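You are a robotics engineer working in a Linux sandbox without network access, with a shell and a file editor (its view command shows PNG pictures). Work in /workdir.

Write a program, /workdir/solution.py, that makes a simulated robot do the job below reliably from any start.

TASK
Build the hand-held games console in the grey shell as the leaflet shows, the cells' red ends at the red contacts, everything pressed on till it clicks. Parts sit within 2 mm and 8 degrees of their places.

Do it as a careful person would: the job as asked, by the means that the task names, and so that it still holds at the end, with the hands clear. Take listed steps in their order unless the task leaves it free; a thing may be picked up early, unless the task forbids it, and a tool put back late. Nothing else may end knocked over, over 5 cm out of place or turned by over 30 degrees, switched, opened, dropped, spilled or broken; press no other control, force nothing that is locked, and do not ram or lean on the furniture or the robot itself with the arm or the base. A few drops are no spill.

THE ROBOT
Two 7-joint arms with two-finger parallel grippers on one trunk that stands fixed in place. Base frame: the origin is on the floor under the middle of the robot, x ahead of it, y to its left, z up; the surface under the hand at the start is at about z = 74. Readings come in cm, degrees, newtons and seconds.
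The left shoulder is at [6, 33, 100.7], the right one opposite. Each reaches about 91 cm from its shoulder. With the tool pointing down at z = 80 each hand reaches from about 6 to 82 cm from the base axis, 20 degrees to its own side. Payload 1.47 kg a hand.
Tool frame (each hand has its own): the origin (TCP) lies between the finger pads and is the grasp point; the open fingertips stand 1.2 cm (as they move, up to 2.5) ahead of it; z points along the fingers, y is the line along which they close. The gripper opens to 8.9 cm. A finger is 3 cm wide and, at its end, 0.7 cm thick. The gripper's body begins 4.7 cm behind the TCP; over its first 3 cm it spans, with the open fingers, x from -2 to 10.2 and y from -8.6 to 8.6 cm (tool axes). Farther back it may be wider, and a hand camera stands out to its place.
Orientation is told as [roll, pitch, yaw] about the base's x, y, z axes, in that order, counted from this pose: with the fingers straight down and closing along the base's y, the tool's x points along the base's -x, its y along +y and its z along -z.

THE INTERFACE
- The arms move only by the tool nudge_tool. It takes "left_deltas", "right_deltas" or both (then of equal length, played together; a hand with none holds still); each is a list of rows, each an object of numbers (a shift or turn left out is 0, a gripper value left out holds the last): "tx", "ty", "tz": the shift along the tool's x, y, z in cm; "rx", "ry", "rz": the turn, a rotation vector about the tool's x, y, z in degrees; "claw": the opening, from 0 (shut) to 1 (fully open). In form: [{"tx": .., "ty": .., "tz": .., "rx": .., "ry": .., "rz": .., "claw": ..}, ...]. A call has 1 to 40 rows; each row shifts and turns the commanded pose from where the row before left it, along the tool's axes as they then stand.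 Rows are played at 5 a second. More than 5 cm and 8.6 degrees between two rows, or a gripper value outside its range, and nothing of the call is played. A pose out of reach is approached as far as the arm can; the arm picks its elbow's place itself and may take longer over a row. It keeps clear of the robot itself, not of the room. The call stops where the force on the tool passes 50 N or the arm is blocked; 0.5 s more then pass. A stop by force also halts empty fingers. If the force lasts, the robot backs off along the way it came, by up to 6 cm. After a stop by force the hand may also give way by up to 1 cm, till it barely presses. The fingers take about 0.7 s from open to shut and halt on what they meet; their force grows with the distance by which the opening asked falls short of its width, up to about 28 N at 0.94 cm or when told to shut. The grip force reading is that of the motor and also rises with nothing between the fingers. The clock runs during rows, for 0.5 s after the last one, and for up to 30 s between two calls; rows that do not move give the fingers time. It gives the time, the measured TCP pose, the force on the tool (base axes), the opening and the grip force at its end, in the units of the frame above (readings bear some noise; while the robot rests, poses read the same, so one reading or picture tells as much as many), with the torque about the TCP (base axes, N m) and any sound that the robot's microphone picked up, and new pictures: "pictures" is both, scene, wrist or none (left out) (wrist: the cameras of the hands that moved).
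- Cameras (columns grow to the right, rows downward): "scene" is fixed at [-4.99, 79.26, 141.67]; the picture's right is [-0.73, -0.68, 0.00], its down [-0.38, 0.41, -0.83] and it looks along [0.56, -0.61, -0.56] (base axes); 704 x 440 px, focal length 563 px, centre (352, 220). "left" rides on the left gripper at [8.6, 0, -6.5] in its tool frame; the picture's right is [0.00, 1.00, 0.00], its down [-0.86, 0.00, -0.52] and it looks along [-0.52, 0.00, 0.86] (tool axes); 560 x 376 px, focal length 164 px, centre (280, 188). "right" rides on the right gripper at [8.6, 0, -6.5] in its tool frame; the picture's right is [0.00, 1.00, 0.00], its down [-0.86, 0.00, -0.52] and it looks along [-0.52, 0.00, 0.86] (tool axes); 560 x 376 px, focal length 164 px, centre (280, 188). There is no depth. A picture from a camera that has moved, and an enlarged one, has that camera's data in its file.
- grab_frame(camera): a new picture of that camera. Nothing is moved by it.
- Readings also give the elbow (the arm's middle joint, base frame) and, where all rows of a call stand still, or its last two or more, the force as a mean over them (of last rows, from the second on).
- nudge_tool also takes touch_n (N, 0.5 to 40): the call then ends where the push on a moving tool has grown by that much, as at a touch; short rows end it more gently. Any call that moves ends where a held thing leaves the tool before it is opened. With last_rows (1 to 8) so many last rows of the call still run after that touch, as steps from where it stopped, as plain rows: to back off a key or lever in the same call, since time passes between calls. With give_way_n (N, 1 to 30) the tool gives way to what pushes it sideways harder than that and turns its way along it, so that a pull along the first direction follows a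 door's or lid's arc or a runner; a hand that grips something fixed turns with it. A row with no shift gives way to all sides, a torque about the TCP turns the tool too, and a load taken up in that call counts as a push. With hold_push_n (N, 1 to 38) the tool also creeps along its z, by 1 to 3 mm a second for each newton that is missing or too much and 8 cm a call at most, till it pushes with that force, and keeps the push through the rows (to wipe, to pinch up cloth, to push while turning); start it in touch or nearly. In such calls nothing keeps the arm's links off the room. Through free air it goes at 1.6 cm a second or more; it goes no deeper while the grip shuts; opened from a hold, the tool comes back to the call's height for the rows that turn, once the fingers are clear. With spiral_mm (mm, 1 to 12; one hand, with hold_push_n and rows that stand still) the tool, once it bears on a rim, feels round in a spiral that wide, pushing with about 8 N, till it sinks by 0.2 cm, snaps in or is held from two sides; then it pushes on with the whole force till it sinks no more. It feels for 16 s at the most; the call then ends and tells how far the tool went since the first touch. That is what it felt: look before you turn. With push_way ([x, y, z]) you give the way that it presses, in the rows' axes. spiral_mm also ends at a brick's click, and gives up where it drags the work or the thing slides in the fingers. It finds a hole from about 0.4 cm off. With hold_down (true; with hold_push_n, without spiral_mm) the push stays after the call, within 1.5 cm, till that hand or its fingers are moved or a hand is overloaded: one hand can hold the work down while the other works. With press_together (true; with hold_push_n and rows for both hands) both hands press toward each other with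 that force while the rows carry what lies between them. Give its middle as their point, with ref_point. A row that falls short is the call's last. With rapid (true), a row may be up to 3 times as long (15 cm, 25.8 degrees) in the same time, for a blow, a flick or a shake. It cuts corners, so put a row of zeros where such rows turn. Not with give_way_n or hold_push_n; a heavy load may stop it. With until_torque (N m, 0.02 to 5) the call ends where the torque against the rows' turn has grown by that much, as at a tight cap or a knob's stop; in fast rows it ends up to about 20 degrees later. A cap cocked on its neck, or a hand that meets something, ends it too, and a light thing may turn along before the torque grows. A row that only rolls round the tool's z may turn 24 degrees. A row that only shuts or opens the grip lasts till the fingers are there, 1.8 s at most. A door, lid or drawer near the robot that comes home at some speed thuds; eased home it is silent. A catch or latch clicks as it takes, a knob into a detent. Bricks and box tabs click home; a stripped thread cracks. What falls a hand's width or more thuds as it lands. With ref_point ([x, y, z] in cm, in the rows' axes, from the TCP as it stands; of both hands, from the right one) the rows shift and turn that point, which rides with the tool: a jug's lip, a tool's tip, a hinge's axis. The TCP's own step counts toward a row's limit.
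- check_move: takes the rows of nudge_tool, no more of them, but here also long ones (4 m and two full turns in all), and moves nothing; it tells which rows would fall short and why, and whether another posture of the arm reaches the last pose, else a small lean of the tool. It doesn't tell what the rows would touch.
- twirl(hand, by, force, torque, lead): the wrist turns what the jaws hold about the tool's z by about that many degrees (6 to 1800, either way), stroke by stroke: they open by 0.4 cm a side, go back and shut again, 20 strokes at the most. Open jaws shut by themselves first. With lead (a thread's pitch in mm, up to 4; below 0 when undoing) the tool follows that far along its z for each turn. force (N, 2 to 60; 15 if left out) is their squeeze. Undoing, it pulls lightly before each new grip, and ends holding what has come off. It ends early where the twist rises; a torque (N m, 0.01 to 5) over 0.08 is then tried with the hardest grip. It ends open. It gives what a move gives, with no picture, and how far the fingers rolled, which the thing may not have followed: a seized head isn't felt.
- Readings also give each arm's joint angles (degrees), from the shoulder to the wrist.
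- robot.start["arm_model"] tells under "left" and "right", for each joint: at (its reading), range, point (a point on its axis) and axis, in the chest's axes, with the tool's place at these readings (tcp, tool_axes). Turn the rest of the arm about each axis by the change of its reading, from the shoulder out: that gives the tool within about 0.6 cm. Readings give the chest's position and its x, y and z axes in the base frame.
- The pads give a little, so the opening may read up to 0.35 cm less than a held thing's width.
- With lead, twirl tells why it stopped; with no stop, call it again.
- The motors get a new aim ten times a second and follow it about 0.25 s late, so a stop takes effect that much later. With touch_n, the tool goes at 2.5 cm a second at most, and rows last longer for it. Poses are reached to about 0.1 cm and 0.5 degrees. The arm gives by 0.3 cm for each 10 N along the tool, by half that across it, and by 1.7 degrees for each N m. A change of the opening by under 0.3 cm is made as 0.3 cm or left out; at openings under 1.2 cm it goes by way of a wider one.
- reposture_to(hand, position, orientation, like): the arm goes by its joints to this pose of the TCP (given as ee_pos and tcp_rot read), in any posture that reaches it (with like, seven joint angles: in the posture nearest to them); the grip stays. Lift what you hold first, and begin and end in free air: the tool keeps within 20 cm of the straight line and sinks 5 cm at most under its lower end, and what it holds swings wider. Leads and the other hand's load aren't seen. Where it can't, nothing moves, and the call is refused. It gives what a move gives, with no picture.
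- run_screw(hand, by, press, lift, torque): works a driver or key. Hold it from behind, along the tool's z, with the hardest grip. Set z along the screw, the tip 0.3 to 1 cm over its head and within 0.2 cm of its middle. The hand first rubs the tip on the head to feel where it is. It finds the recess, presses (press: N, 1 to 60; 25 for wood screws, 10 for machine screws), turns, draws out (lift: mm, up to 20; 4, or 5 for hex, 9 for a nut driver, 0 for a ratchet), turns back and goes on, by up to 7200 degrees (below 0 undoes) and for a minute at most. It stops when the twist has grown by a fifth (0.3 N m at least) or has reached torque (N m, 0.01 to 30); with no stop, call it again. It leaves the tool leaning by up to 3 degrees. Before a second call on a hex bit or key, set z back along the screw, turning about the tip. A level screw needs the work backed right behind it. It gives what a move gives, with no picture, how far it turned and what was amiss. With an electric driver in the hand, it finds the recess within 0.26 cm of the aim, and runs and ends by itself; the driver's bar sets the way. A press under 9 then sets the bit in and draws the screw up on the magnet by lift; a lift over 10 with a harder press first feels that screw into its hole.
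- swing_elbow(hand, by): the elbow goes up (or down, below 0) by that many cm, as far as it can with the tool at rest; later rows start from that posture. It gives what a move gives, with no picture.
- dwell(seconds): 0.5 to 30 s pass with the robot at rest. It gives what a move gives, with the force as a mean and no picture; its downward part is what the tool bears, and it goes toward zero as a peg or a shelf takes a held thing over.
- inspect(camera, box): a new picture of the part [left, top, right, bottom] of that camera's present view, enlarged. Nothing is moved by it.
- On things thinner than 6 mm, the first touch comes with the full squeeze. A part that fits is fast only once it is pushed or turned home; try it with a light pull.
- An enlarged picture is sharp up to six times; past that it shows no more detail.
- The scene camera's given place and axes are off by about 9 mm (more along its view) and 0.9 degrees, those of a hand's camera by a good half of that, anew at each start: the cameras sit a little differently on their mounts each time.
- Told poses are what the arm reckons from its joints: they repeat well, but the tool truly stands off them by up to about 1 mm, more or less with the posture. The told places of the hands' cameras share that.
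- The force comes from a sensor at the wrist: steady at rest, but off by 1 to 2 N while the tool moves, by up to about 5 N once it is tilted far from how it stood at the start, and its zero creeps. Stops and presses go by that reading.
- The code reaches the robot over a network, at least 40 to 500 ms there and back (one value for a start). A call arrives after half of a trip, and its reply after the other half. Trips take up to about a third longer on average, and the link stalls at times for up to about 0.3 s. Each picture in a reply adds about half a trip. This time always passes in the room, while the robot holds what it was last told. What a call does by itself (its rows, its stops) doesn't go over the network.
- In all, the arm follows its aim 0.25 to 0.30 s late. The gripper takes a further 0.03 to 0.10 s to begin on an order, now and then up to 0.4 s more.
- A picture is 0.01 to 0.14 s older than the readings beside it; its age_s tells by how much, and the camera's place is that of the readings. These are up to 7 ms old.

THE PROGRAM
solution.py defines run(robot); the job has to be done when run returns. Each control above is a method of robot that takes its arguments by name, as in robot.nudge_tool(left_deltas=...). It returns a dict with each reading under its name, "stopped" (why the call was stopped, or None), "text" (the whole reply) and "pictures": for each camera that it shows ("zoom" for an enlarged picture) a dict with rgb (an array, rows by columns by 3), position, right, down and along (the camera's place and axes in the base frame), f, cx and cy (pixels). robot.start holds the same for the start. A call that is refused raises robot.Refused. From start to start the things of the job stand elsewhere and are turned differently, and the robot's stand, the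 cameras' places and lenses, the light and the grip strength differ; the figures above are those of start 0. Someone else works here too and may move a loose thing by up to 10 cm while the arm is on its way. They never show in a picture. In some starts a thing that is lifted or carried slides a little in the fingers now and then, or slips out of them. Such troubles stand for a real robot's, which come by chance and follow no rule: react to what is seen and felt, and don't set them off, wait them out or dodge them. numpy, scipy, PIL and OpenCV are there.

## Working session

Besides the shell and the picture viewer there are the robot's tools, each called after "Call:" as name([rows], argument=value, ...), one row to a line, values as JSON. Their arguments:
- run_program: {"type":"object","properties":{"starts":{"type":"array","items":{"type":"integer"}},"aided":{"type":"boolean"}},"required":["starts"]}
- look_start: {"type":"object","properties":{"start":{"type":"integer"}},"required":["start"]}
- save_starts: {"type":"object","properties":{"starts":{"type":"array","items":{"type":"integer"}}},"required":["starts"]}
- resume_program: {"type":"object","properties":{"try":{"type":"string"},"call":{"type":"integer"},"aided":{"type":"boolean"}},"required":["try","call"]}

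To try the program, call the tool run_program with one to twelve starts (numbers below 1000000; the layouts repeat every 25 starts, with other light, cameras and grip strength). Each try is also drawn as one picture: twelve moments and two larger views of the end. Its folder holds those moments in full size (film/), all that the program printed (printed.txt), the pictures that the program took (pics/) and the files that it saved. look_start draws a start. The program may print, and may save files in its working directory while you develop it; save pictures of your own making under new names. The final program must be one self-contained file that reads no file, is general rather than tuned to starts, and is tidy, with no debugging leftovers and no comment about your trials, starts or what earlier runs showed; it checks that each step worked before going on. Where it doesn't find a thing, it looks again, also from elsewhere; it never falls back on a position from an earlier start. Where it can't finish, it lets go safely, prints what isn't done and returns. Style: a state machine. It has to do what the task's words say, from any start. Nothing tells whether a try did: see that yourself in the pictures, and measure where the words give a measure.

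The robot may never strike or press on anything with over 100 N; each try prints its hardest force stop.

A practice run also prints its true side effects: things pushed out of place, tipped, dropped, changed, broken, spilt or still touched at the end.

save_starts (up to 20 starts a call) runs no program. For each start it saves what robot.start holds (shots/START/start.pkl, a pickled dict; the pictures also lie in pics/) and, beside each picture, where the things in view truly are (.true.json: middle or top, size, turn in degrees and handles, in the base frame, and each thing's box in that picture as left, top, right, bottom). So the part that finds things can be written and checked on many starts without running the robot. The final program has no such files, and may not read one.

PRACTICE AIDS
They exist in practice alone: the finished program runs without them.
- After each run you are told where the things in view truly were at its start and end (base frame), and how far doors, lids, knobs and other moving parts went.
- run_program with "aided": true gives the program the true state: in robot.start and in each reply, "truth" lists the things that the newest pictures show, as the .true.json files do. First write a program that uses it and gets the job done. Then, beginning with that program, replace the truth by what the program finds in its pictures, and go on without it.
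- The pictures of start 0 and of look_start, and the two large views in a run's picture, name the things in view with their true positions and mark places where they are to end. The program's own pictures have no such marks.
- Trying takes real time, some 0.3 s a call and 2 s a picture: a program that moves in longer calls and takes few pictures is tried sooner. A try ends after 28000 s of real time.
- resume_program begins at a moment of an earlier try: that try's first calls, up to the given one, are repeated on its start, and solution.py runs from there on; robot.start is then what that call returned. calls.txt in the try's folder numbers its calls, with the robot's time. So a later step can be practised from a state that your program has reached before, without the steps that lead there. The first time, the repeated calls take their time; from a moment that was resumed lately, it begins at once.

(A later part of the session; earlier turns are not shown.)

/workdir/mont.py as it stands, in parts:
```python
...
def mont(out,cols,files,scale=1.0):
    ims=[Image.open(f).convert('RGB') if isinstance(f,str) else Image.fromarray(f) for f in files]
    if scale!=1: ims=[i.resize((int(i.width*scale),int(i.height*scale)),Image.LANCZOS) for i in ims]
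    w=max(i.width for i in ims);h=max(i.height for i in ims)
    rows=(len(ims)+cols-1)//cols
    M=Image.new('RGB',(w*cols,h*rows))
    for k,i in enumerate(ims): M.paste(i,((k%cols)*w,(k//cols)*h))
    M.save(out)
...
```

```bash
cd /workdir && cat src/40_fit.py src/50_arm.py dev/log.py dev/e4.py
```

```text
# ---------------------------------------------------------------- pictures and edge fitting

class View:
    """A picture with its camera pose (axes: right, down, along)."""

    def __init__(self, picture, correction=np.eye(4)):
        axes = np.array([picture["right"], picture["down"], picture["along"]]).T
        self.told = frame(picture["position"], Rot.from_matrix(axes).as_matrix())
        self.pose = self.told @ correction
        self.f, self.centre = picture["f"], np.array([picture["cx"], picture["cy"]]) - 0.5
        self.rgb = picture["rgb"]
        self.size = np.array(self.rgb.shape[1::-1])
        r, g, b = np.log(cv2.GaussianBlur(self.rgb.astype("f"), (0, 0), 0.8) + 12).transpose(2, 0, 1)
        self.tones = np.dstack([(r + g + b) / 3, 2.5 * (g - r), 2.5 * (g - b)])
        self.grain = max(float(np.median(norm(self.tones[2::3, 2::3] - self.tones[2::3, :-2:3], axis=2))) / 2, 0.004)
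        self.blinds = []

    def project(self, points):
        v = (points - self.pose[:3, 3]) @ self.pose[:3, :3]
        return v[..., :2] / np.maximum(v[..., 2:], 0.1) * self.f + self.centre, v[..., 2]

    def shows(self, points, blinds=(), margin=3):
        uv, depth = self.project(points)
        ok = (depth > 1) & (uv > margin).all(1) & (uv < self.size - 1 - margin).all(1)
        for body, pose in [*self.blinds, *blinds]:
            if ok.any():
                back = inv(pose)
                ok[ok] = ~body.hides(carry(back, points[ok]), carry(back, self.pose[:3, 3]))
        return ok


class Edges:
    """How strong an edge the picture has across each visible edge point of a body."""

    def __init__(self, view, body, pose, reach, blinds=()):
        rows = body.edges(carry(inv(pose), view.pose[:3, 3]))
        points = carry(pose, rows[:, :3])
        ok = view.shows(points, [(body, pose), *blinds])
        self.rows, self.points = rows[ok], points[ok]
        self.count = len(self.points)
        if not self.count:
            return
        self.uv, depth = view.project(self.points)
        along = view.project(self.points + 0.01 * self.rows[:, 3:6] @ pose[:3, :3].T)[0] - self.uv
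        along /= norm(along, axis=1)[:, None] + 1e-9
        self.normal = along[:, ::-1] * (1, -1)
        slope = np.c_[self.normal * view.f, -(self.normal * (self.uv - view.centre)).sum(1)] / depth[:, None]
        self.slope = slope @ view.pose[:3, :3].T
        self.scale = float(np.median(norm(self.slope, axis=1)))
        self.half = int(np.clip(reach * self.scale, 5, 120))
        line = self.uv[:, None] + np.arange(-self.half - 2, self.half + 3)[:, None] * self.normal[:, None]
        profile = 0
        for side in (-3, -1.5, 0, 1.5, 3):
            at = (line + side * min(1, self.scale / 25) * along[:, None]).astype("f")
            profile = profile + cv2.remap(view.tones, at, None, cv2.INTER_LINEAR, borderMode=cv2.BORDER_REPLICATE) / 5
        rise = norm(profile[:, 2:] - profile[:, :-2], axis=2) / 2
        a, b, c = rise[:, :-2], rise[:, 1:-1], rise[:, 2:]
        self.strength = (b >= a) * (b > c) * b ** 2 / (b ** 2 + (2.5 * view.grain) ** 2)
        self.strength *= np.sqrt(b / (ndimage.maximum_filter1d(b, 9, axis=1) + 1e-9))
        self.strength[b < 1.3 * view.grain] = 0
        self.offset = np.arange(-self.half, self.half + 1) + (a - c) / np.minimum(2 * (a - 2 * b + c), -1e-9)

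    def jacobian(self, pivot):
        """Pixels that each point moves across its edge for a small twist in the pivot's axes."""
        axes = pivot[:3, :3]
        return np.c_[self.slope @ axes, np.cross(self.points - pivot[:3, 3], self.slope) @ axes]

    def match(self, moved, width):
        """Offset and weight of the likeliest edge for each point, once it has moved so far."""
        weight = self.strength * np.exp(-0.5 * ((self.offset - moved[:, None]) / width) ** 2)
        pick = np.arange(self.count), weight.argmax(1)
        return self.offset[pick], weight[pick]

    def search(self, jacobian, spans):
        """The twist on a grid within the spans that brings most points onto edges."""
        every = max(1, self.count // 260)
        jacobian = jacobian[::every]
        travel = spans * np.sqrt((jacobian ** 2).mean(0))
        pitch = 2.0
        while np.prod(2 * np.round(travel / pitch) + 1) > 16000:
            pitch *= 1.15
        grid = np.array(list(itertools.product(*[np.arange(-n, n + 1) * s / max(n, 1)
                                                 for s, n in zip(spans, np.round(travel / pitch))])), "f")
        k = np.arange(-int(2 * pitch), int(2 * pitch) + 1)
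        near = ndimage.grey_dilation(self.strength[::every], structure=-0.5 * (k[None] / pitch) ** 2, mode="constant")
        near = np.pad(near - 0.7 * near.mean(1, keepdims=True), ((0, 0), (1, 1))).astype("f")
        index = (grid @ jacobian.T.astype("f") + self.half + 1.5).astype(np.int32).clip(0, near.shape[1] - 1)
        score = near.ravel()[index + np.arange(len(near), dtype=np.int32) * near.shape[1]].mean(1)
        return grid[score.argmax()].astype(float), pitch


def settle(terms, stiffness, bias, widths):
    """Robust least squares over (edges, jacobian) terms, held toward bias by the stiffness."""
    step = np.zeros(len(stiffness))
    for width in widths:
        A, b = np.diag(stiffness), stiffness * bias
        for edges, jacobian in terms:
            offset, weight = edges.match(jacobian @ step, width)
            A, b = A + (jacobian.T * weight) @ jacobian, b + jacobian.T @ (weight * offset)
        step = np.linalg.solve(A, b)
    return step


Fit = namedtuple("Fit", "pose score count")


def fit(view, body, pose, pivot, spans, slack, blinds=()):
    """Moves the body onto the picture's edges, in the pivot's axes (cm and degrees).

    It is searched for within the spans; slack tells how far each way of moving is plausible.
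    """
    units = np.array([1, 1, 1, *[math.pi / 180] * 3])
    spans, stiffness = np.array(spans) * units, 4 / (np.array(slack) * units + 1e-6) ** 2
    edges = Edges(view, body, pose, 1.3 * norm(spans[:3]) + 4 * norm(spans[3:]), blinds)
    if edges.count < 10:
        return Fit(pose, 0.0, edges.count)
    total, pitch = edges.search(edges.jacobian(pivot), spans)
    for widths in ((pitch, pitch, 2.0, 1.5), (1.5, 1.2, 1.0, 1.0), ()):
        here = pivot @ twist(total)
        moved = here @ inv(pivot) @ pose
        edges = Edges(view, body, moved, 3 * pitch / edges.scale, blinds)
        if edges.count < 10:
            return Fit(pose, 0.0, edges.count)
        jacobian = edges.jacobian(frame(here[:3, 3], pivot[:3, :3]))
        total = total + settle([(edges, jacobian)], stiffness, -total, widths)
    return Fit(moved, float(edges.match(np.zeros(edges.count), 1.2)[1].mean()), edges.count)


# ---------------------------------------------------------------- arms

DOWN = spin("y", 180)
MOUNT = frame((8.6, 0, -6.5), Rot.from_matrix([[0, -0.856, -0.517], [1, 0, 0], [0, -0.517, 0.856]]).as_matrix())
FULL_GAP = 8.89


def tip_reach(gap):
    """How far the fingertips stand ahead of the TCP at this opening."""
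    return math.sqrt(5.5 ** 2 - (gap / 2 - 0.9) ** 2) - 3.02


class Chain:
    """Kinematics of one arm, kept with the elbow straight above the line from shoulder to wrist."""

    def __init__(self, model, chest):
        self.zero = np.radians(model["at"])
        self.points = np.array(model["point"]) + chest
        self.axes = np.array(model["axis"]) / norm(model["axis"], axis=1)[:, None]
        self.cross = [np.cross(np.eye(3), a) for a in self.axes]
        self.home = frame(np.array(model["tcp"]) + chest, Rot.from_matrix(np.array(model["tool_axes"]).T).as_matrix())
        self.shoulder, self.sense = self.points[0], np.sign(self.axes[0, 2])

    def forward(self, joints):
        R, t, points, axes = np.eye(3), np.zeros(3), [], []
        for p, a, K, d in zip(self.points, self.axes, self.cross, np.radians(joints) - self.zero):
            points.append(R @ p + t)
            axes.append(R @ a)
            S = np.eye(3) + math.sin(d) * K + (1 - math.cos(d)) * K @ K
            R, t = R @ S, t + R @ (p - S @ p)
        return frame(t, R) @ self.home, np.array(points), np.array(axes)

    def bearing(self, point):
        return heading(point - self.shoulder)

    def split(self, pose):
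        """A tool's lean (rotation vector) and its roll, 0 to 360 degrees from the camera facing the shoulder."""
        z = pose[:3, 2]
        axis = np.array([z[1], -z[0], 0])
        lean = axis / (norm(axis) + 1e-9) * math.acos(np.clip(-z[2], -1, 1))
        x = Rot.from_rotvec(-lean).apply(pose[:3, 0])
        return lean, (heading(-x) - self.bearing(pose[:3, 3])) % 360

    def join(self, point, lean, roll):
        return frame(point, Rot.from_rotvec(lean).as_matrix()) @ spin("z", roll + self.bearing(point)) @ DOWN

    def solve(self, pose):
        roll = self.split(pose)[1]
        joints = np.array([self.sense * self.bearing(pose[:3, 3]), 25, 0, 100, 0, 55, self.sense * (180 - roll)])
        free = [0, 1, 3, 4, 5, 6]
        for _ in range(20):
            T, points, axes = self.forward(joints)
            error = np.r_[pose[:3, 3] - T[:3, 3], 20 * Rot.from_matrix(pose[:3, :3] @ T[:3, :3].T).as_rotvec()]
            if np.abs(error).max() < 0.05:
                return joints
            J = np.c_[np.cross(axes, T[:3, 3] - points), 20 * axes].T[:, free]
            step = np.degrees(np.linalg.solve(J.T @ J + 0.5 * np.eye(6), J.T @ error))
            joints[free] += step * min(1, 25 / np.abs(step).max())
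        return None


class Hand:
    """One arm with its gripper and camera."""

    def __init__(self, robot, side):
        self.robot, self.side = robot, side
        self.chain = Chain(robot.start["arm_model"][side], np.array(robot.start["chest position"]))
        self.read(robot.start)
        self.told_offset = robot.start["pictures"][side]["position"] - (self.pose @ MOUNT)[:3, 3]
        self.correction = np.eye(4)

    def read(self, reply):
        turn = Rot.from_euler("xyz", reply[self.side + "_tcp_rot"], degrees=True).as_matrix()
        self.pose = frame(reply[self.side + "_ee_pos"], turn) @ DOWN
        self.gap, self.joints = reply[self.side + "_finger_gap"], np.array(reply[self.side + "_joint angles"])
        self.force = np.array(reply[self.side + "_wrist_force"])
        self.reply = reply
        return reply

    def play(self, rows, **options):
        for k in range(0, len(rows), 40):
            if self.read(self.robot.nudge_tool(**{self.side + "_deltas": rows[k:k + 40]}, **options))["stopped"]:
                break
        return self.reply

    def rows(self, poses):
        rows, last = [], self.pose
        for pose in poses:
            step = inv(last) @ pose
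            values = np.r_[step[:3, 3], Rot.from_matrix(step[:3, :3]).as_rotvec(degrees=True)]
            rows.append(dict(zip(("tx", "ty", "tz", "rx", "ry", "rz"), map(float, values))))
            last = pose
        return rows

    def line(self, start, goal, stride, turn=8.0):
        """Poses along a straight way, rolling the way round that the wrist allows."""
        (lean0, roll0), (lean1, roll1) = self.chain.split(start), self.chain.split(goal)
        p0, p1 = start[:3, 3], goal[:3, 3]
        swing = abs(roll1 - roll0 + self.chain.bearing(p1) - self.chain.bearing(p0))
        n = math.ceil(max(norm(p1 - p0) / stride, swing / turn, math.degrees(norm(lean1 - lean0)) / 7,
                          (swing + math.degrees(norm(lean1 - lean0))) / (turn + 0.3), 0.01))
        return [self.chain.join(p0 + t * (p1 - p0), lean0 + t * (lean1 - lean0), roll0 + t * (roll1 - roll0))
                for t in np.arange(1, n + 1) / n]

    def move(self, goal, stride=1.5, gap=None, **options):
        rows = self.rows(self.line(self.pose, goal, stride, 7.0))
        if gap is not None:
            rows[0]["claw"] = gap / FULL_GAP
        return self.play(rows, **options)

    def travel(self, stops, gap=None):
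        poses = [self.pose]
        for stop in stops:
            poses += self.line(poses[-1], stop, 4.8, 21.0)
        rows = self.rows(poses[1:])
        if gap is not None:
            rows[min(2, len(rows) - 1)]["claw"] = gap / FULL_GAP
        return self.play(rows + [{}], rapid=True)

    def grip(self, gap):
        return self.play([{"claw": min(1.0, gap / FULL_GAP)}])

    def repose(self, goal):
        turn = Rot.from_matrix((goal @ DOWN)[:3, :3]).as_euler("xyz", degrees=True)
        return self.read(self.robot.reposture_to(hand=self.side, position=goal[:3, 3].tolist(), orientation=turn.tolist(),
                                                 like=self.chain.solve(goal).tolist()))

    def look(self, points=None, margin=0.0):
        """A picture enlarged to hold these points, and the tool's pose as it was taken."""
        box = [0.0, 0.0, 560.0, 376.0]
        if points is not None:
            v = carry(inv(self.pose @ MOUNT @ self.correction), points)
            depth = np.maximum(v[:, 2:], 1)
            uv, pad = 164 * v[:, :2] / depth + (280, 188), 164 * margin / depth
            low, high = (uv - pad).min(0).clip(0, (560, 376)), (uv + pad).max(0).clip(0, (560, 376))
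            half = np.array([280, 188]) * max(((high - low) / (560, 376)).max(), 1 / 6)
            middle = ((low + high) / 2).clip(half, (560, 376) - half)
            box = [*map(float, middle - half), *map(float, middle + half)]
        picture = self.robot.inspect(camera=self.side, box=box)["pictures"]["zoom"]
        view = View(dict(picture, position=picture["position"] - self.told_offset), self.correction)
        self.pose = view.tool = view.told @ inv(MOUNT)
        view.gap = self.gap
        return view

import pickle as _pk, time as _time
class _Log:
    def __init__(s,r): s._r=r; s.start=r.start; s.Refused=r.Refused; s.n=0; s.log=[('start',{},r.start)]; s.t=0; s.f=open('calls.log','w')
    def __getattr__(s,name):
        def call(**k):
            t=_time.time(); s.n+=1
            try: r=getattr(s._r,name)(**k)
            except s.Refused as e:
                print('#%d %s REFUSED %s'%(s.n,name,e),file=s.f,flush=True); raise
            s.log.append((name,k,r)); s.t=r.get('time',s.t)
            h='left' if 'left_deltas' in k else 'right' if 'right_deltas' in k else k.get('hand')
            o={a:(round(b,2) if isinstance(b,float) else b) for a,b in k.items() if 'deltas' not in a and a not in('position','like','orientation','box','hand')}
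            m='#%d t%.1f %s %s'%(s.n,s.t,name[:5],o or '')
            if h and h+'_ee_pos' in r:
                std=('time','left_','right_','chest','left joints','right joints','stops so far','truth')
                m+=' %s n%d %s %s F%s g%.2f/%.0f J3 %.0f J7 %.0f'%(h[0],len(k.get(h+'_deltas',[])),r[h+'_ee_pos'],r[h+'_tcp_rot'],r[h+'_wrist_force'],r[h+'_finger_gap'],r[h+'_grasp_force'],r[h+'_joint angles'][2],r[h+'_joint angles'][6])
                m+=' '+' | '.join(l for l in r['text'].split('\n') if not l.startswith(std))
            print(m,'rt%.1f'%(_time.time()-t),file=s.f,flush=True)
            return r
        return call
    def note(s,*a): print('   >',*a,file=s.f,flush=True)
    def save(s): _pk.dump(s.log,open('log.pkl','wb'))
np.set_printoptions(precision=2,suppress=True,linewidth=170)
def run(robot):
    robot=_Log(robot)
    try: go(robot)
    finally: robot.save()
def tool(x,y,z,yaw,pitch=0): return shift(x,y,z)@spin('z',yaw)@spin('y',pitch)@DOWN
def go(robot):
    L,R=Hand(robot,'left'),Hand(robot,'right')
    L.correction=twist(np.r_[0.248,-0.796,0.317,np.radians([0.036,-0.048,-0.324])])
    R.correction=twist(np.r_[-0.008,-0.003,0.437,np.radians([-0.096,0.158,0.145])])
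    # finger pictures by the other hand
    R.repose(tool(46,-24,92,-90+180+0,0) if False else tool(46,-16,92,90+0))
    for yaw in (90,180):
        L.travel([tool(46,8,88,yaw)])
        for g in (1.8,5.6):
            L.grip(g); R.look(carry(L.pose,[[0,0,0]]),5.5)
    R.travel([tool(48,-33,95,-40)])
    L.travel([tool(46,22,84,60)])
    for g in (8.89,7,5,3,1.5,0):
        L.grip(g); L.look(carry(L.pose,[[1.5,g/2+1,2],[1.5,-g/2-1,2],[1.5,0,-1]]),1.2)
        L.move(tool(46,22,74.4+tip_reach(g),60)); L.move(shift(z=-1)@L.pose,.06,touch_n=3); robot.note('gap',L.gap,'tip',L.pose[2,3]-74,tip_reach(L.gap))
        L.move(tool(46,22,84,60),4)
    # drag green board and orange cover
    for x,y,z in ((67.1,35.7,.8),(51.8,52.1,1.9)):
        L.travel([tool(x+(1.9 if z>1 else 0),y+(.6 if z>1 else 0),84,90)@spin('x',0)])
        p=L.pose[:3,3].copy(); T=shift(p[0],p[1],74+z+.6)@spin('y',-15)@spin('z',90)@DOWN@shift(z=-2.4)
        L.move(T,3); L.move(shift(z=-1.2)@L.pose,.1,touch_n=4)
        L.move(shift(-4,0,0)@L.pose,.6); L.move(shift(z=6)@L.pose,3); L.look([[x-4,y,74]],8)
        robot.note([t for t in L.reply['truth'] if t['name'][:5] in('green','orang')])
    # button
    c=np.array([46.85,-10.25,74.78]); yaw=126.6
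    L.travel([tool(50,-8,84,yaw+180)],2.8)
    v=L.look([c],2.5); B=Body(MODELS['button'],.15); lying=shift(z=.78)@spin('y',97)
    f=fit(v,B,shift(47,-10.2,74)@spin('z',yaw)@lying,frame(c),(.6,.6,0,0,0,8),(1,1,0,0,0,10)); robot.note(f)
    base=f.pose@inv(lying)
    G=base@shift(1.75,0,.12)@spin('z',180)@spin('y',-22)@DOWN@shift(-1.5,0,-tip_reach(1.3))
    L.move(shift(z=2)@G,3); L.move(G,.4,touch_n=4); L.grip(0); held=inv(L.pose)@f.pose
    L.move(shift(z=4)@L.pose); L.look(carry(L.pose,[held[:3,3]]),2.5)
    put=shift(40,15,74)@spin('z',150)
    T=put@shift(z=.785*math.sin(math.radians(22))+.1)@spin('y',22)@inv(held)
    robot.note(T,L.chain.solve(T))
    L.travel([shift(z=3)@L.pose,shift(z=6)@T]); L.move(shift(z=.4)@T,2); L.move(shift(z=-.4)@T,.08,touch_n=2); robot.note('z',(L.pose@held)[:3,3],(L.pose@held)[:3,2])
    L.look([put[:3,3]],3); L.grip(2.8); L.look([put[:3,3]],3); L.move(L.pose@shift(z=-4)); L.travel([shift(z=4)@L.pose,tool(42,15,83,60)]); L.look([put[:3,3]],3)
    # shell
    S=shift(62.15,6.12,74)@spin('z',-177.5)
    G=S@shift(0,1.7,.8+tip_reach(5.8))@DOWN
    L.travel([shift(z=6)@G],7.6); L.move(G,1,touch_n=5); L.grip(0); L.move(shift(z=3.5)@L.pose)
    D=shift(-6,-4,0)@G@spin('z',60); L.travel([shift(z=3.5)@D]); L.move(shift(z=-.5)@D,.3,touch_n=3); L.grip(7.6); L.move(shift(z=8)@L.pose,3); L.look()
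```

```bash
cd /workdir && cat runs/007_start0/calls.log | cut -c1-260; cat mont.py showshots.py lay.py rectv.py dims2.py dev/m0.py
```

```text
#1 t6.2 repos  r n0 [46.05, -16.01, 91.99] [0.0, 0.1, 90.1] F[0.1, -0.2, 0.1] g8.89/0 J3 2 J7 113  rt7.5
#2 t8.0 nudge {'rapid': True} l n6 [45.94, 8.01, 87.95] [0.1, 0.0, 90.1] F[-0.3, 0.0, -0.1] g8.89/0 J3 -7 J7 -59  rt3.2
#3 t9.5 nudge  l n1 [45.95, 8.0, 87.95] [0.0, 0.0, 90.2] F[0.0, -0.2, 0.0] g1.77/0 J3 -7 J7 -59  rt1.6
#4 t9.5 inspe {'camera': 'right'} rt0.8
#5 t10.8 nudge  l n1 [45.95, 8.0, 87.95] [0.0, 0.0, 90.2] F[0.0, -0.2, 0.1] g5.56/0 J3 -7 J7 -59  rt1.6
#6 t10.8 inspe {'camera': 'right'} rt0.8
#7 t12.7 nudge {'rapid': True} l n6 [46.08, 8.03, 88.05] [-0.1, -0.2, 179.7] F[0.2, -0.3, 0.1] g5.56/0 J3 -10 J7 30  rt2.2
#8 t13.9 nudge  l n1 [46.07, 8.03, 88.06] [-0.1, -0.2, 179.7] F[-0.1, -0.3, 0.1] g1.77/0 J3 -10 J7 30  rt2.0
#9 t13.9 inspe {'camera': 'right'} rt0.7
#10 t15.3 nudge  l n1 [46.08, 8.03, 88.06] [-0.1, -0.2, 179.7] F[0.0, -0.4, 0.0] g5.56/0 J3 -10 J7 30  rt1.4
#11 t15.3 inspe {'camera': 'right'} rt0.7
#12 t18.4 nudge {'rapid': True} r n12 [47.86, -32.99, 94.97] [0.3, 0.2, -40.1] F[0.2, 0.1, 0.0] g8.89/0 J3 -27 J7 -136  rt2.7
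#13 t20.6 nudge {'rapid': True} l n7 [45.93, 22.02, 84.0] [-0.4, 0.0, 60.1] F[0.2, -0.1, 0.1] g5.56/0 J3 -12 J7 -105  rt2.4
#14 t21.8 nudge  l n1 [45.92, 22.01, 84.0] [-0.4, 0.0, 60.2] F[0.4, 0.0, -0.1] g8.84/0 J3 -12 J7 -105  rt1.1
#15 t21.8 inspe {'camera': 'left'} rt0.8
#16 t23.7 nudge  l n6 [45.96, 21.99, 75.5] [-0.1, 0.0, 60.2] F[-0.1, -0.4, -0.3] g8.84/0 J3 -15 J7 -111  rt2.0
#17 t26.5 nudge {'touch_n': 3} l n17 [45.96, 21.99, 75.16] [0.0, 0.0, 60.1] F[-0.2, 0.0, 0.7] g8.89/0 J3 -15 J7 -111 stopped in row 11 (left hand): the force on the tool changed by as much as was asked; the commanded pose now lies on the row's line, as far alo
   > gap 8.89 tip 1.1599999999999966 1.185112959243782
#18 t27.7 nudge  l n3 [45.95, 22.02, 83.96] [0.1, -0.1, 60.1] F[0.0, 0.3, -0.3] g8.84/0 J3 -17 J7 -105  rt1.1
#19 t28.7 nudge  l n1 [46.0, 22.01, 84.01] [0.1, -0.1, 60.1] F[0.1, 0.2, -0.3] g6.97/0 J3 -17 J7 -105  rt0.9
#20 t28.7 inspe {'camera': 'left'} rt1.1
#21 t30.6 nudge  l n6 [45.98, 22.02, 76.21] [0.1, -0.1, 60.1] F[0.5, 0.0, -0.4] g6.97/0 J3 -15 J7 -110  rt2.1
#22 t33.1 nudge {'touch_n': 3} l n17 [45.96, 22.0, 75.82] [0.1, -0.1, 60.1] F[-0.2, 0.1, 0.0] g6.97/0 J3 -14 J7 -110 stopped in row 9 (left hand): the force on the tool changed by as much as was asked; the commanded pose now lies on the row's line, as far alon
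   > gap 6.97 tip 1.8199999999999932 1.8346652819736193
#23 t34.3 nudge  l n3 [46.01, 22.11, 83.95] [-0.2, -0.2, 59.6] F[0.2, -0.2, -0.1] g6.97/0 J3 -16 J7 -105  rt1.3
#24 t35.4 nudge  l n1 [46.0, 22.05, 83.98] [-0.1, 0.3, 59.6] F[-0.1, -0.1, -0.1] g4.97/0 J3 -16 J7 -106  rt1.6
#25 t35.4 inspe {'camera': 'left'} rt0.7
#26 t37.1 nudge  l n5 [46.06, 22.06, 76.73] [0.0, -0.2, 60.1] F[0.2, 0.0, -0.2] g4.97/0 J3 -14 J7 -109  rt2.0
#27 t39.7 nudge {'touch_n': 3} l n17 [46.06, 22.06, 76.22] [0.0, -0.2, 60.1] F[0.0, -0.2, 0.4] g4.97/0 J3 -14 J7 -109 stopped in row 10 (left hand): the force on the tool changed by as much as was asked; the commanded pose now lies on the row's line, as far al
   > gap 4.97 tip 2.219999999999999 2.2466664029535797
#28 t40.7 nudge  l n2 [46.0, 22.01, 83.99] [-0.2, -0.2, 60.1] F[0.0, 0.3, -0.6] g4.97/0 J3 -15 J7 -105  rt1.6
#29 t41.7 nudge  l n1 [46.02, 22.0, 84.0] [-0.1, -0.2, 60.1] F[0.3, -0.1, -0.3] g2.96/0 J3 -15 J7 -105  rt1.0
#30 t41.7 inspe {'camera': 'left'} rt0.7
#31 t43.7 nudge  l n5 [45.89, 22.05, 76.75] [0.0, 0.3, 60.1] F[0.5, 0.2, -0.3] g2.96/0 J3 -13 J7 -109  rt1.9
#32 t46.5 nudge {'touch_n': 3} l n17 [45.96, 22.0, 76.41] [0.1, 0.3, 60.0] F[0.0, 0.2, 0.2] g2.96/0 J3 -12 J7 -110 stopped in row 11 (left hand): the force on the tool changed by as much as was asked; the commanded pose now lies on the row's line, as far along
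   > gap 2.96 tip 2.4099999999999966 2.4493326832439073
#33 t47.5 nudge  l n2 [45.95, 21.98, 84.03] [-0.3, -0.2, 60.0] F[-0.1, 0.1, -0.3] g2.96/0 J3 -14 J7 -105  rt1.7
#34 t48.5 nudge  l n1 [45.97, 21.96, 84.04] [-0.2, -0.2, 60.0] F[0.2, 0.3, -0.5] g1.43/0 J3 -14 J7 -105  rt1.1
#35 t48.5 inspe {'camera': 'left'} rt0.8
#36 t50.2 nudge  l n5 [45.98, 22.03, 76.81] [0.1, -0.2, 60.0] F[0.6, 0.2, -0.2] g1.43/0 J3 -12 J7 -108  rt1.8
#37 t52.8 nudge {'touch_n': 3} l n17 [45.99, 22.05, 76.45] [0.0, -0.2, 60.0] F[-0.2, -0.3, -0.2] g1.43/0 J3 -12 J7 -108 stopped in row 10 (left hand): the force on the tool changed by as much as was asked; the commanded pose now lies on the row's line, as far 
   > gap 1.43 tip 2.450000000000003 2.4768877558123745
#38 t53.8 nudge  l n2 [45.96, 22.02, 83.96] [0.3, 0.1, 60.0] F[0.7, 0.0, -0.3] g1.43/0 J3 -13 J7 -105  rt1.7
#39 t54.8 nudge  l n1 [46.0, 22.01, 83.99] [0.3, 0.1, 60.0] F[0.3, 0.3, -0.1] g0.00/23 J3 -13 J7 -105  rt1.2
#40 t54.8 inspe {'camera': 'left'} rt0.7
#41 t56.6 nudge  l n5 [46.06, 22.0, 76.8] [-0.3, -0.2, 60.0] F[-0.1, -0.3, 0.1] g0.00/23 J3 -11 J7 -108  rt2.1
#42 t59.0 nudge {'touch_n': 3} l n17 [46.02, 22.0, 76.36] [-0.3, -0.2, 60.0] F[0.2, 0.1, 0.2] g0.00/22 J3 -11 J7 -108 stopped in row 9 (left hand): the force on the tool changed by as much as was asked; the commanded pose now lies on the row's line, as far alo
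   > gap 0.0 tip 2.3599999999999994 2.4058639865002145
#43 t60.0 nudge  l n2 [45.96, 22.01, 83.92] [0.1, 0.1, 60.0] F[0.1, 0.4, -0.3] g0.00/22 J3 -12 J7 -105  rt1.7
#44 t62.0 nudge {'rapid': True} l n7 [67.14, 35.68, 84.06] [0.1, 0.0, 89.8] F[0.3, 0.1, -0.5] g0.00/23 J3 -17 J7 -100  rt2.1
#45 t63.3 nudge  l n3 [66.62, 35.61, 77.8] [-15.2, 0.0, 90.1] F[0.3, 0.0, -0.1] g0.00/23 J3 -14 J7 -106  rt1.3
#46 t65.8 nudge {'touch_n': 4} l n13 [66.58, 35.71, 77.08] [-15.2, -0.1, 90.1] F[0.0, 0.7, 0.6] g0.00/23 J3 -13 J7 -106 stopped in row 10 (left hand): the force on the tool changed by as much as was asked; the commanded pose now lies on the row's line, as far 
#47 t67.8 nudge  l n7 [62.54, 35.61, 77.1] [-15.2, -0.2, 90.1] F[0.1, 0.7, 0.5] g0.00/22 J3 -13 J7 -107  rt3.9
#48 t68.9 nudge  l n2 [62.64, 35.72, 83.12] [-15.2, -0.2, 90.1] F[0.2, 0.7, -0.3] g0.00/22 J3 -17 J7 -103  rt1.7
#49 t68.9 inspe {'camera': 'left'} rt0.8
   > [{'name': 'green main board', 'centre': [65.3, 36.1, 74.4], 'size': [9.6, 4.6, 0.9], 'yaw': 129.0, 'tilt': 0, 'foot_top_z': [74.0, 74.9]}, {'name': 'orange grip cover', 'centre': [51.8, 52.1, 75.0], 'size': [5.6, 9.2, 1.9], 'yaw': 19.0, 'tilt': 0, 'foot_t
#50 t70.8 nudge {'rapid': True} l n6 [53.6, 52.69, 83.99] [0.0, 0.1, 90.1] F[0.4, -0.1, -0.1] g0.00/22 J3 -25 J7 -120  rt2.4
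#51 t72.1 nudge  l n3 [52.99, 52.66, 78.75] [-14.8, 0.1, 89.9] F[0.2, 0.8, -0.1] g0.00/22 J3 -14 J7 -139  rt1.7
#52 t74.6 nudge {'touch_n': 4} l n13 [52.98, 52.7, 78.26] [-14.8, 0.1, 89.9] F[-0.9, 0.4, 2.5] g0.00/22 J3 -14 J7 -140 stopped in row 9 (left hand): the force on the tool changed by as much as was asked; the commanded pose now lies on the row's line, as far al
#53 t76.7 nudge  l n7 [48.95, 52.69, 78.28] [-14.9, 0.1, 89.9] F[0.1, 0.8, 0.1] g0.00/23 J3 -13 J7 -144  rt3.2
#54 t77.7 nudge  l n2 [49.02, 52.71, 84.31] [-14.9, 0.0, 89.9] F[0.4, 0.5, -0.8] g0.00/23 J3 -19 J7 -132  rt1.4
#55 t77.7 inspe {'camera': 'left'} rt1.1
   > [{'name': 'green main board', 'centre': [65.3, 36.1, 74.4], 'size': [9.6, 4.6, 0.9], 'yaw': 129.0, 'tilt': 0, 'foot_top_z': [74.0, 74.9]}, {'name': 'orange grip cover', 'centre': [51.7, 52.1, 75.0], 'size': [5.6, 9.2, 1.9], 'yaw': 19.0, 'tilt': 0, 'foot_t
#56 t81.4 nudge {'rapid': True} l n14 [49.86, -8.02, 84.01] [0.1, -0.1, -53.5] F[0.6, 0.1, -0.4] g2.81/0 J3 -3 J7 168  rt4.2
#57 t81.4 inspe {'camera': 'left'} rt0.7
   > Fit(pose=array([[  0.07,  -0.8 ,  -0.59,  47.04],
       [ -0.1 ,  -0.6 ,   0.8 , -10.22],
       [ -0.99,   0.  ,  -0.12,  74.78],
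       [  0.  ,   0.  ,   0.  ,   1.  ]]), score=0.8056816615141372, count=122)
#58 t82.9 nudge  l n4 [46.33, -9.21, 78.98] [-0.2, -22.0, -53.5] F[1.1, 0.5, -0.1] g2.81/0 J3 -2 J7 157  rt2.0
#59 t84.8 nudge {'touch_n': 4} l n6 [46.33, -9.24, 76.96] [0.4, -22.0, -53.6] F[0.8, 0.5, -0.6] g2.81/0 J3 -1 J7 156  rt2.4
#60 t86.0 nudge  l n1 [46.3, -9.25, 76.92] [0.4, -22.0, -53.6] F[0.7, 0.5, -0.7] g1.56/28 J3 -1 J7 156  rt1.9
#61 t87.2 nudge  l n3 [46.31, -9.16, 80.94] [0.4, -22.0, -53.6] F[0.4, 0.7, -1.0] g1.56/27 J3 -4 J7 158  rt2.1
#62 t87.2 inspe {'camera': 'left'} rt0.9
   > [[-0.52  0.51 -0.69 41.51]
 [ 0.3   0.86  0.4  14.11]
 [ 0.8   0.   -0.6  76.13]
 [ 0.    0.    0.    1.  ]] [ 28.85  49.29   0.    85.78  -1.28  97.9  179.  ]
#63 t90.5 nudge {'rapid': True} l n13 [41.33, 13.99, 82.17] [0.5, 53.2, -30.0] F[0.9, -0.4, 0.7] g1.56/28 J3 -17 J7 172  rt6.4
#64 t91.7 nudge  l n3 [41.52, 14.13, 76.62] [0.1, 53.0, -30.3] F[-0.3, 0.2, 6.5] g1.56/28 J3 -16 J7 172  rt3.4
#65 t93.0 nudge {'touch_n': 2} l n12 [41.51, 14.14, 76.63] [0.2, 52.8, -30.2] F[0.4, -0.5, 1.5] g1.56/28 J3 -16 J7 172 stopped in row 3 (left hand): the force on the tool changed by as much as was asked; the commanded pose now lies on the row's line, as far al
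   > z [40.01 15.03 74.89] [-0.33  0.19  0.93]
#66 t93.0 inspe {'camera': 'left'} rt0.9
#67 t94.1 nudge  l n1 [41.51, 14.14, 76.62] [0.2, 52.8, -30.2] F[1.3, -0.4, 0.6] g2.83/0 J3 -16 J7 172  rt1.3
#68 t94.1 inspe {'camera': 'left'} rt0.8
#69 t95.4 nudge  l n3 [44.28, 12.5, 78.99] [0.1, 52.8, -30.2] F[1.3, -0.2, 0.7] g2.83/0 J3 -16 J7 172  rt1.6
#70 t99.7 nudge {'rapid': True} l n18 [41.96, 14.99, 83.04] [-0.2, 0.1, 60.2] F[0.3, 0.3, -0.3] g2.83/0 J3 18 J7 -93  rt4.9
#71 t99.7 inspe {'camera': 'left'} rt1.1
#72 t101.8 nudge {'rapid': True} l n7 [62.25, 4.41, 82.83] [0.1, -0.2, -177.4] F[0.6, 0.3, 0.2] g7.64/0 J3 1 J7 30  rt2.3
#73 t104.8 nudge {'touch_n': 5} l n6 [62.14, 4.42, 76.9] [-0.2, 0.1, -177.5] F[0.5, 0.4, -0.3] g7.64/0 J3 1 J7 30  rt3.0
#74 t106.6 nudge  l n1 [62.12, 4.44, 76.9] [-0.2, 0.1, -177.5] F[0.1, 0.2, -0.2] g5.80/28 J3 1 J7 30  rt2.7
#75 t107.8 nudge  l n3 [62.18, 4.38, 80.43] [-0.2, 0.1, -177.5] F[0.5, 0.1, -1.3] g5.80/28 J3 1 J7 30  rt2.6
#76 t109.2 nudge {'rapid': True} l n4 [56.17, 0.45, 80.32] [0.2, -0.1, 122.7] F[-0.1, 0.3, -1.4] g5.80/28 J3 14 J7 -18  rt2.1
#77 t112.9 nudge {'touch_n': 3} l n14 [56.28, 0.39, 76.92] [-0.1, 0.3, 122.3] F[0.6, 0.0, -0.5] g5.80/28 J3 13 J7 -18 stopped in row 14 (left hand): the force on the tool changed by as much as was asked; the commanded pose now lies on the row's line, as far al
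#78 t114.3 nudge  l n1 [56.28, 0.4, 76.93] [-0.1, 0.3, 122.3] F[0.4, 0.2, -0.2] g7.64/0 J3 13 J7 -18  rt2.9
#79 t115.5 nudge  l n3 [56.2, 0.54, 84.89] [-0.1, 0.3, 122.3] F[0.2, 0.2, -0.3] g7.64/0 J3 15 J7 -19  rt1.7
#80 t115.5 inspe {'camera': 'left'} rt0.9
import sys
from PIL import Image
def mont(out,cols,files,scale=1.0):
    ims=[Image.open(f).convert('RGB') if isinstance(f,str) else Image.fromarray(f) for f in files]
    if scale!=1: ims=[i.resize((int(i.width*scale),int(i.height*scale)),Image.LANCZOS) for i in ims]
    w=max(i.width for i in ims);h=max(i.height for i in ims)
    rows=(len(ims)+cols-1)//cols
    M=Image.new('RGB',(w*cols,h*rows))
    for k,i in enumerate(ims): M.paste(i,((k%cols)*w,(k//cols)*h))
    M.save(out)
if __name__=='__main__':
    mont(sys.argv[1],int(sys.argv[2]),sys.argv[4:],float(sys.argv[3]))
import pickle,sys,glob
import numpy as np
from mont import mont
run=sys.argv[1]; 
if not run.startswith('runs'): run=glob.glob('runs/%03d_*'%int(run))[0]
S=pickle.load(open(run+'/shots.pkl','rb'))
idx=[int(i) for i in sys.argv[4:]] or range(len(S))
g=(255*(np.arange(256)/255)**0.6).astype('u1')
mont('v/a.png',int(sys.argv[2]),[g[S[i]['rgb']] for i in idx],float(sys.argv[3]))
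import json,sys,glob,pickle
import numpy as np
def truth(s):
    T={}
    for c in ['scene','left','right']:
        for t in json.load(open(f'shots/{s}/pics/000_{c}.true.json'))['things']:
            T[(t['name'],tuple(t['centre']))]=t
    return list(T.values())
if __name__=='__main__':
  for s in range(12):
    d=pickle.load(open(f'shots/{s}/start.pkl','rb'))
    print('---',s,d['left_ee_pos'],d['right_ee_pos'],d['pictures']['scene']['position'],d['pictures']['scene']['f'],d['pictures']['left']['f'],d['pictures']['right']['f'],d['chest position'],d['arm_model']['left']['point'][0])
    print('; '.join(f"{t['name'].split()[0][:3]+' '+t['name'].split()[-1]} {t['centre'][0]:.0f},{t['centre'][1]:.0f},{t['centre'][2]} y{t['yaw']:.0f}"+(f" T{t['tilt']}" if t['tilt'] else '') for t in sorted(truth(s),key=lambda t:t['name'])))
from sift import *
C=pickle.load(open('cal006.pkl','rb'))
g=(255*(np.arange(256)/255)**0.6).astype('u1')
def rv(i,ctr,yaw,z,hx,hy,res=0.0125):
    im,_=rect(S[i],C[S[i]['hand']],ctr,yaw,74+z,hx,hy,res); im=np.ascontiguousarray(g[im]); o=im.copy()
    for x in np.arange(-np.floor(hx),hx):
        u=int(round((x+hx)/res)); cv2.line(o,(u,0),(u,9999),(0,255,255) if x else (255,0,0)); cv2.putText(im,'%d'%x,(u+2,12),0,.4,(255,0,0))
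    for y in np.arange(-np.floor(hy),hy):
        u=int(round((hy-y)/res)); cv2.line(o,(0,u),(9999,u),(0,255,255) if y else (255,0,0)); cv2.putText(im,'%d'%y,(2,u-2),0,.4,(255,0,0))
    return cv2.addWeighted(im,.75,o,.25,0)
if __name__=='__main__':
    mont('v/a.png',4,[rv(13,(55.3,18.8),46,.16,3,4.8),rv(53,(41.7,-28.9),150,.16,3,4.8),rv(28,(51.8,52.1),19,1.9,3,4.8),rv(68,(69.3,-33.7),134,1.9,3,4.8)])
    mont('v/b.png',2,[rv(18,(67.1,35.7),126,.8,5.6,3),rv(58,(61,-20.4),-119,.6,3,3),rv(73,(71.8,-12.1),-125,1.9,5.6,3),rv(4,(62.2,6.1),-177,2.3,5.6,5)])
from dims import *
from scipy.optimize import least_squares
poses=pickle.load(open('poses006.pkl','rb'))
V={i:View(S[i],twist(C[S[i]['hand']])) for i in range(74)}
def dimjac(e,P,pose):
    J=np.zeros((e.count,len(P),7)); g=e.slope@pose[:3,:3]
    for j,(row,s) in enumerate(zip(e.rows,g)):
        k=int(row[6]); p=P[k]; L=int(row[7]); d=row[:2]-(p.x,p.y)
        if L: n=np.array([row[4],-row[3]])
        else:
            n=d-np.sign(d)*(p.hx-p.r,p.hy-p.r); n=n/(norm(n)+1e-9)
        J[j,k,0],J[j,k,1]=s[0],s[1]
        if L==ord('i'): J[j,k,6]=-s[:2]@n
        if p.r==p.hx==p.hy: J[j,k,2]=s[:2]@n
        else:
            J[j,k,2]=s[0]*np.sign(d[0]); J[j,k,3]=s[1]*np.sign(d[1])
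        if L==ord('b'): J[j,k,4]=s[2]
        elif L: J[j,k,5]=s[2]
    return J.reshape(e.count,-1)
def refine(n,idx,fixed,rounds=(4,3,2,1.5,1.2,1)):
    P=list(M[n])
    for w in rounds:
        B=Body(P,.15); nd=7*len(P); N=nd+6*len(idx); terms=[];piv=[]
        for k,i in enumerate(idx):
            e=Edges(V[i],B,poses[i],.25); J=np.zeros((e.count,N)); J[:,:nd]=dimjac(e,P,poses[i])
            pv=frame(poses[i][:3,3]); piv.append(pv); J[:,nd+6*k:nd+6*k+6]=e.jacobian(pv); terms.append((e,J))
        st=np.r_[np.full(nd,1/.1**2),np.tile([1,1,1/.05**2]+[1/.001**2]*2+[100],len(idx))]
        st[nd+2::6]=1/.02**2 if n in('cap','button','pad','cell') else 1
        for k,c in fixed:
            for a in c: st[7*k+'xyXYbtw'.index(a)]=1e9
        d=settle(terms,st,np.zeros(N),(w,w))
        for k,p in enumerate(P):
            a=d[7*k:7*k+7]; c=p.r==p.hx==p.hy
            P[k]=p._replace(x=p.x+a[0],y=p.y+a[1],hx=p.hx+a[2],hy=p.hy+(a[2] if c else a[3]),r=p.r+(a[2] if c else 0),z0=p.z0+(a[5] if p.z0==p.z1 else a[4]),z1=p.z1+a[5],wall=p.wall+a[6])
        for k,i in enumerate(idx): poses[i]=piv[k]@twist(d[nd+6*k:nd+6*k+6])@inv(piv[k])@poses[i]
    print(n,np.round([e.match(np.zeros(e.count),1.2)[1].mean() for e,_ in terms],2),'z',np.round([poses[i][2,3] for i in idx],2))
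    for p in P: print('   ',' '.join('%.2f'%v for v in p[:7]),p.edges,'%.2f'%p.wall if p.wall else '')
    M[n]=P
if __name__=='__main__':
  # hand-eye from the rich models
  CF=[]
  for n,idx,*_ in OBJ:
    if n in('shell','white','main','orange','rest','purple','cream','screen'):
        B=Body(M[n],.2)
        for i in idx:
            f=fit(V[i],B,poses[i],frame(poses[i][:3,3]),(.1,.1,.1,0,0,0),(1,1,1,2,2,2)); CF.append((n,i,inv(V[i].pose)@f.pose))
  MOUNT=frame((8.6,0,-6.5),Rot.from_matrix(np.array([[0,1,0],[-.857,0,-.515],[-.515,0,.857]]).T).as_matrix())
  for h in('left','right'):
   for src in('cam','tcp'):
    D=[(n,V[i].told if src=='cam' else frame(*S[i]['pose'])@MOUNT,T,i) for n,i,T in CF if S[i]['hand']==h]
    names=sorted({d[0] for d in D})
    def res(x):
        W=[A@twist(x)@T for n,A,T,i in D]; r=[]
        for n in names:
            w=[a for a,d in zip(W,D) if d[0]==n]; m=np.mean([a[:3,3] for a in w],0); m[2]=74
            r+=[np.r_[a[:3,3]-m,8*a[:2,2]] for a in w]
        return np.ravel(r)
    r=least_squares(res,C[h],loss='soft_l1',f_scale=.05)
    print(h,src,r.x[:3],np.degrees(r.x[3:]),r.fun.reshape(-1,5).std(0))
    print('   ',{n:np.round(np.mean([(A@twist(r.x)@T)[:3,3] for m,A,T,i in D if m==n],0),2).tolist() for n in names})
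    if src=='cam': C[h]=r.x
  pickle.dump(C,open('cal006.pkl','wb'))
def shell():
    P=[]
    for s in (1,-1):
        x=8.5*s
        P+=[Prism(x,0,2.8,4.6,1.0,0,2.3,'tbs',0.36),Prism(x,0,2.58,4.38,.78,2.3,2.55,'ti',0.14)]
        P+=[rod(x+a,b,.35,.2,2.4) for a,b in ((1.6,3.3),(-1.6,3.3),(1.3,-3.3),(-1.3,-3.3))]
        P+=[Prism(x,0,.4,2.85,0,.22,.22,'t')]
    P+=[Prism(0,1.7,5.5,2.9,.5,0,2.3,'tb',.36),Prism(0,1.7,5.28,2.68,.28,2.3,2.55,'ti',.14)]
    P+=[rod(a,b,.35,.2,2.4) for a,b in ((4.2,3.4),(-4.2,3.4),(3.9,0),(-3.9,0))]
    return P
def hole(x,y,r,z): return rod(x,y,r,z,z,'t')
def key(s,sw):
    return [Prism(0,0,2.2,3.9,.4,0,.16,'tb'),hole(1.6*s,3.3,.21,.16),hole(-1.3*s,-3.3,.21,.16),
      Prism(2.05,1.5,.15,1.1,0,.16,1.0,'tbs'),Prism(-2.05,1.5,.15,1.1,0,.16,1.0,'tbs'),Prism(0,2.2,.8,.8,0,.16,1.2,'tbs'),hole(0,2.2,.57,1.22),rod(0,2.2,.25,1.5,2.55,'s'),rod(0,2.2,.15,2.6,2.7,'t')]+[Prism(x,y,.55,.55,0,.16,.5,'tb') for x,y in sw]
M=dict(shell=shell(),
 white=key(-1,[(0,-1.6)])+[Prism(0,-1.6,.25,.25,0,.5,1.0,'s')],purple=key(1,[(.9,-.7),(-.9,-2.1)])+[rod(.9,-.7,.25,.5,1.,'s'),rod(-.9,-2.1,.25,.5,1.,'s'),rod(.9,-.7,.16,1.0,1.1,'t'),rod(-.9,-2.1,.16,1.0,1.1,'t')],
 main=[Prism(0,0,4.8,2.3,.4,0,.16,'tb'),hole(-4.2,1.7,.21,.16),hole(3.9,-1.7,.21,.16),Prism(0,1.3,1.8,.42,0,.16,.7,'tbs'),Prism(-.42,-1.3,1.4,.42,0,.16,.7,'tbs'),Prism(3.15,.8,.72,.66,0,.16,.85,'tb'),Prism(3.15,-.8,.72,.66,0,.16,.85,'tb')],
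 module=[Prism(0,0,2,1.8,.2,.5,.66,'tb'),Prism(.45,0,1.1,1.1,0,.66,1.3,'ts'),Prism(-1.38,0,.4,.65,0,.66,.76,'t'),Prism(0,1.3,1.6,.2,0,0,.5,'b'),Prism(-.42,-1.3,1.2,.2,0,0,.5,'b')],
 orange=[Prism(0,0,2.8,4.6,1,0,1.9,'tbs'),hole(0,2.2,.76,1.9),hole(0,-1.6,1.48,1.9)],
 cream=[Prism(0,0,2.8,4.6,1,0,1.9,'tbs'),hole(0,2.2,.76,1.9),hole(.9,-.7,.76,1.9),hole(-.9,-2.1,.76,1.9)],
 screen=[Prism(0,0,5.5,2.9,.5,0,1.9,'tbs'),Prism(0,0,4.65,2.4,0,1.9,1.9,'t'),Prism(0,0,4.5,2.25,0,1.9,1.9,'t')],
 pad=[rod(0,0,1.6,0,.6,'tbs'),rod(0,0,1.35,.6,1.6),Prism(0,0,1.15,.4,0,1.7,1.9,'t'),Prism(0,0,.4,1.15,0,1.7,1.9,'t')],
 cap=[rod(0,0,1,0,.1,"b"),rod(0,0,1,.9,1.48,'tbs'),rod(0,0,.85,1.48,1.6,'t')],
 button=[rod(0,0,.8,0,.65,'tbs'),rod(0,0,.66,.65,1.7),rod(0,0,.48,1.7,1.9,'t')],
 cell=[rod(0,0,.92,-3.25,2.35,'tbs'),rod(0,0,.92,2.35,3.25,'ts')],
 rest=[Prism(0,0,4.2,2.8,0,0,.35,'tb')])
```

```bash
cd /workdir && python -c "
import pickle
from mont import mont
L=pickle.load(open('runs/007_start0/log.pkl','rb'))
mont('v/a.png',2,[L[i][2]['pictures']['zoom']['rgb'] for i in (4,6,9,11)],1.0)
mont('v/b.png',3,[L[i][2]['pictures']['zoom']['rgb'] for i in (15,20,25,30,35,40)],0.8)
mont('v/c.png',2,[L[i][2]['pictures']['zoom']['rgb'] for i in (62,66,68,71)],1.0)
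print(L[4][2]['pictures']['zoom']['rgb'].shape)
"
```

```text
(376, 560, 3)
```

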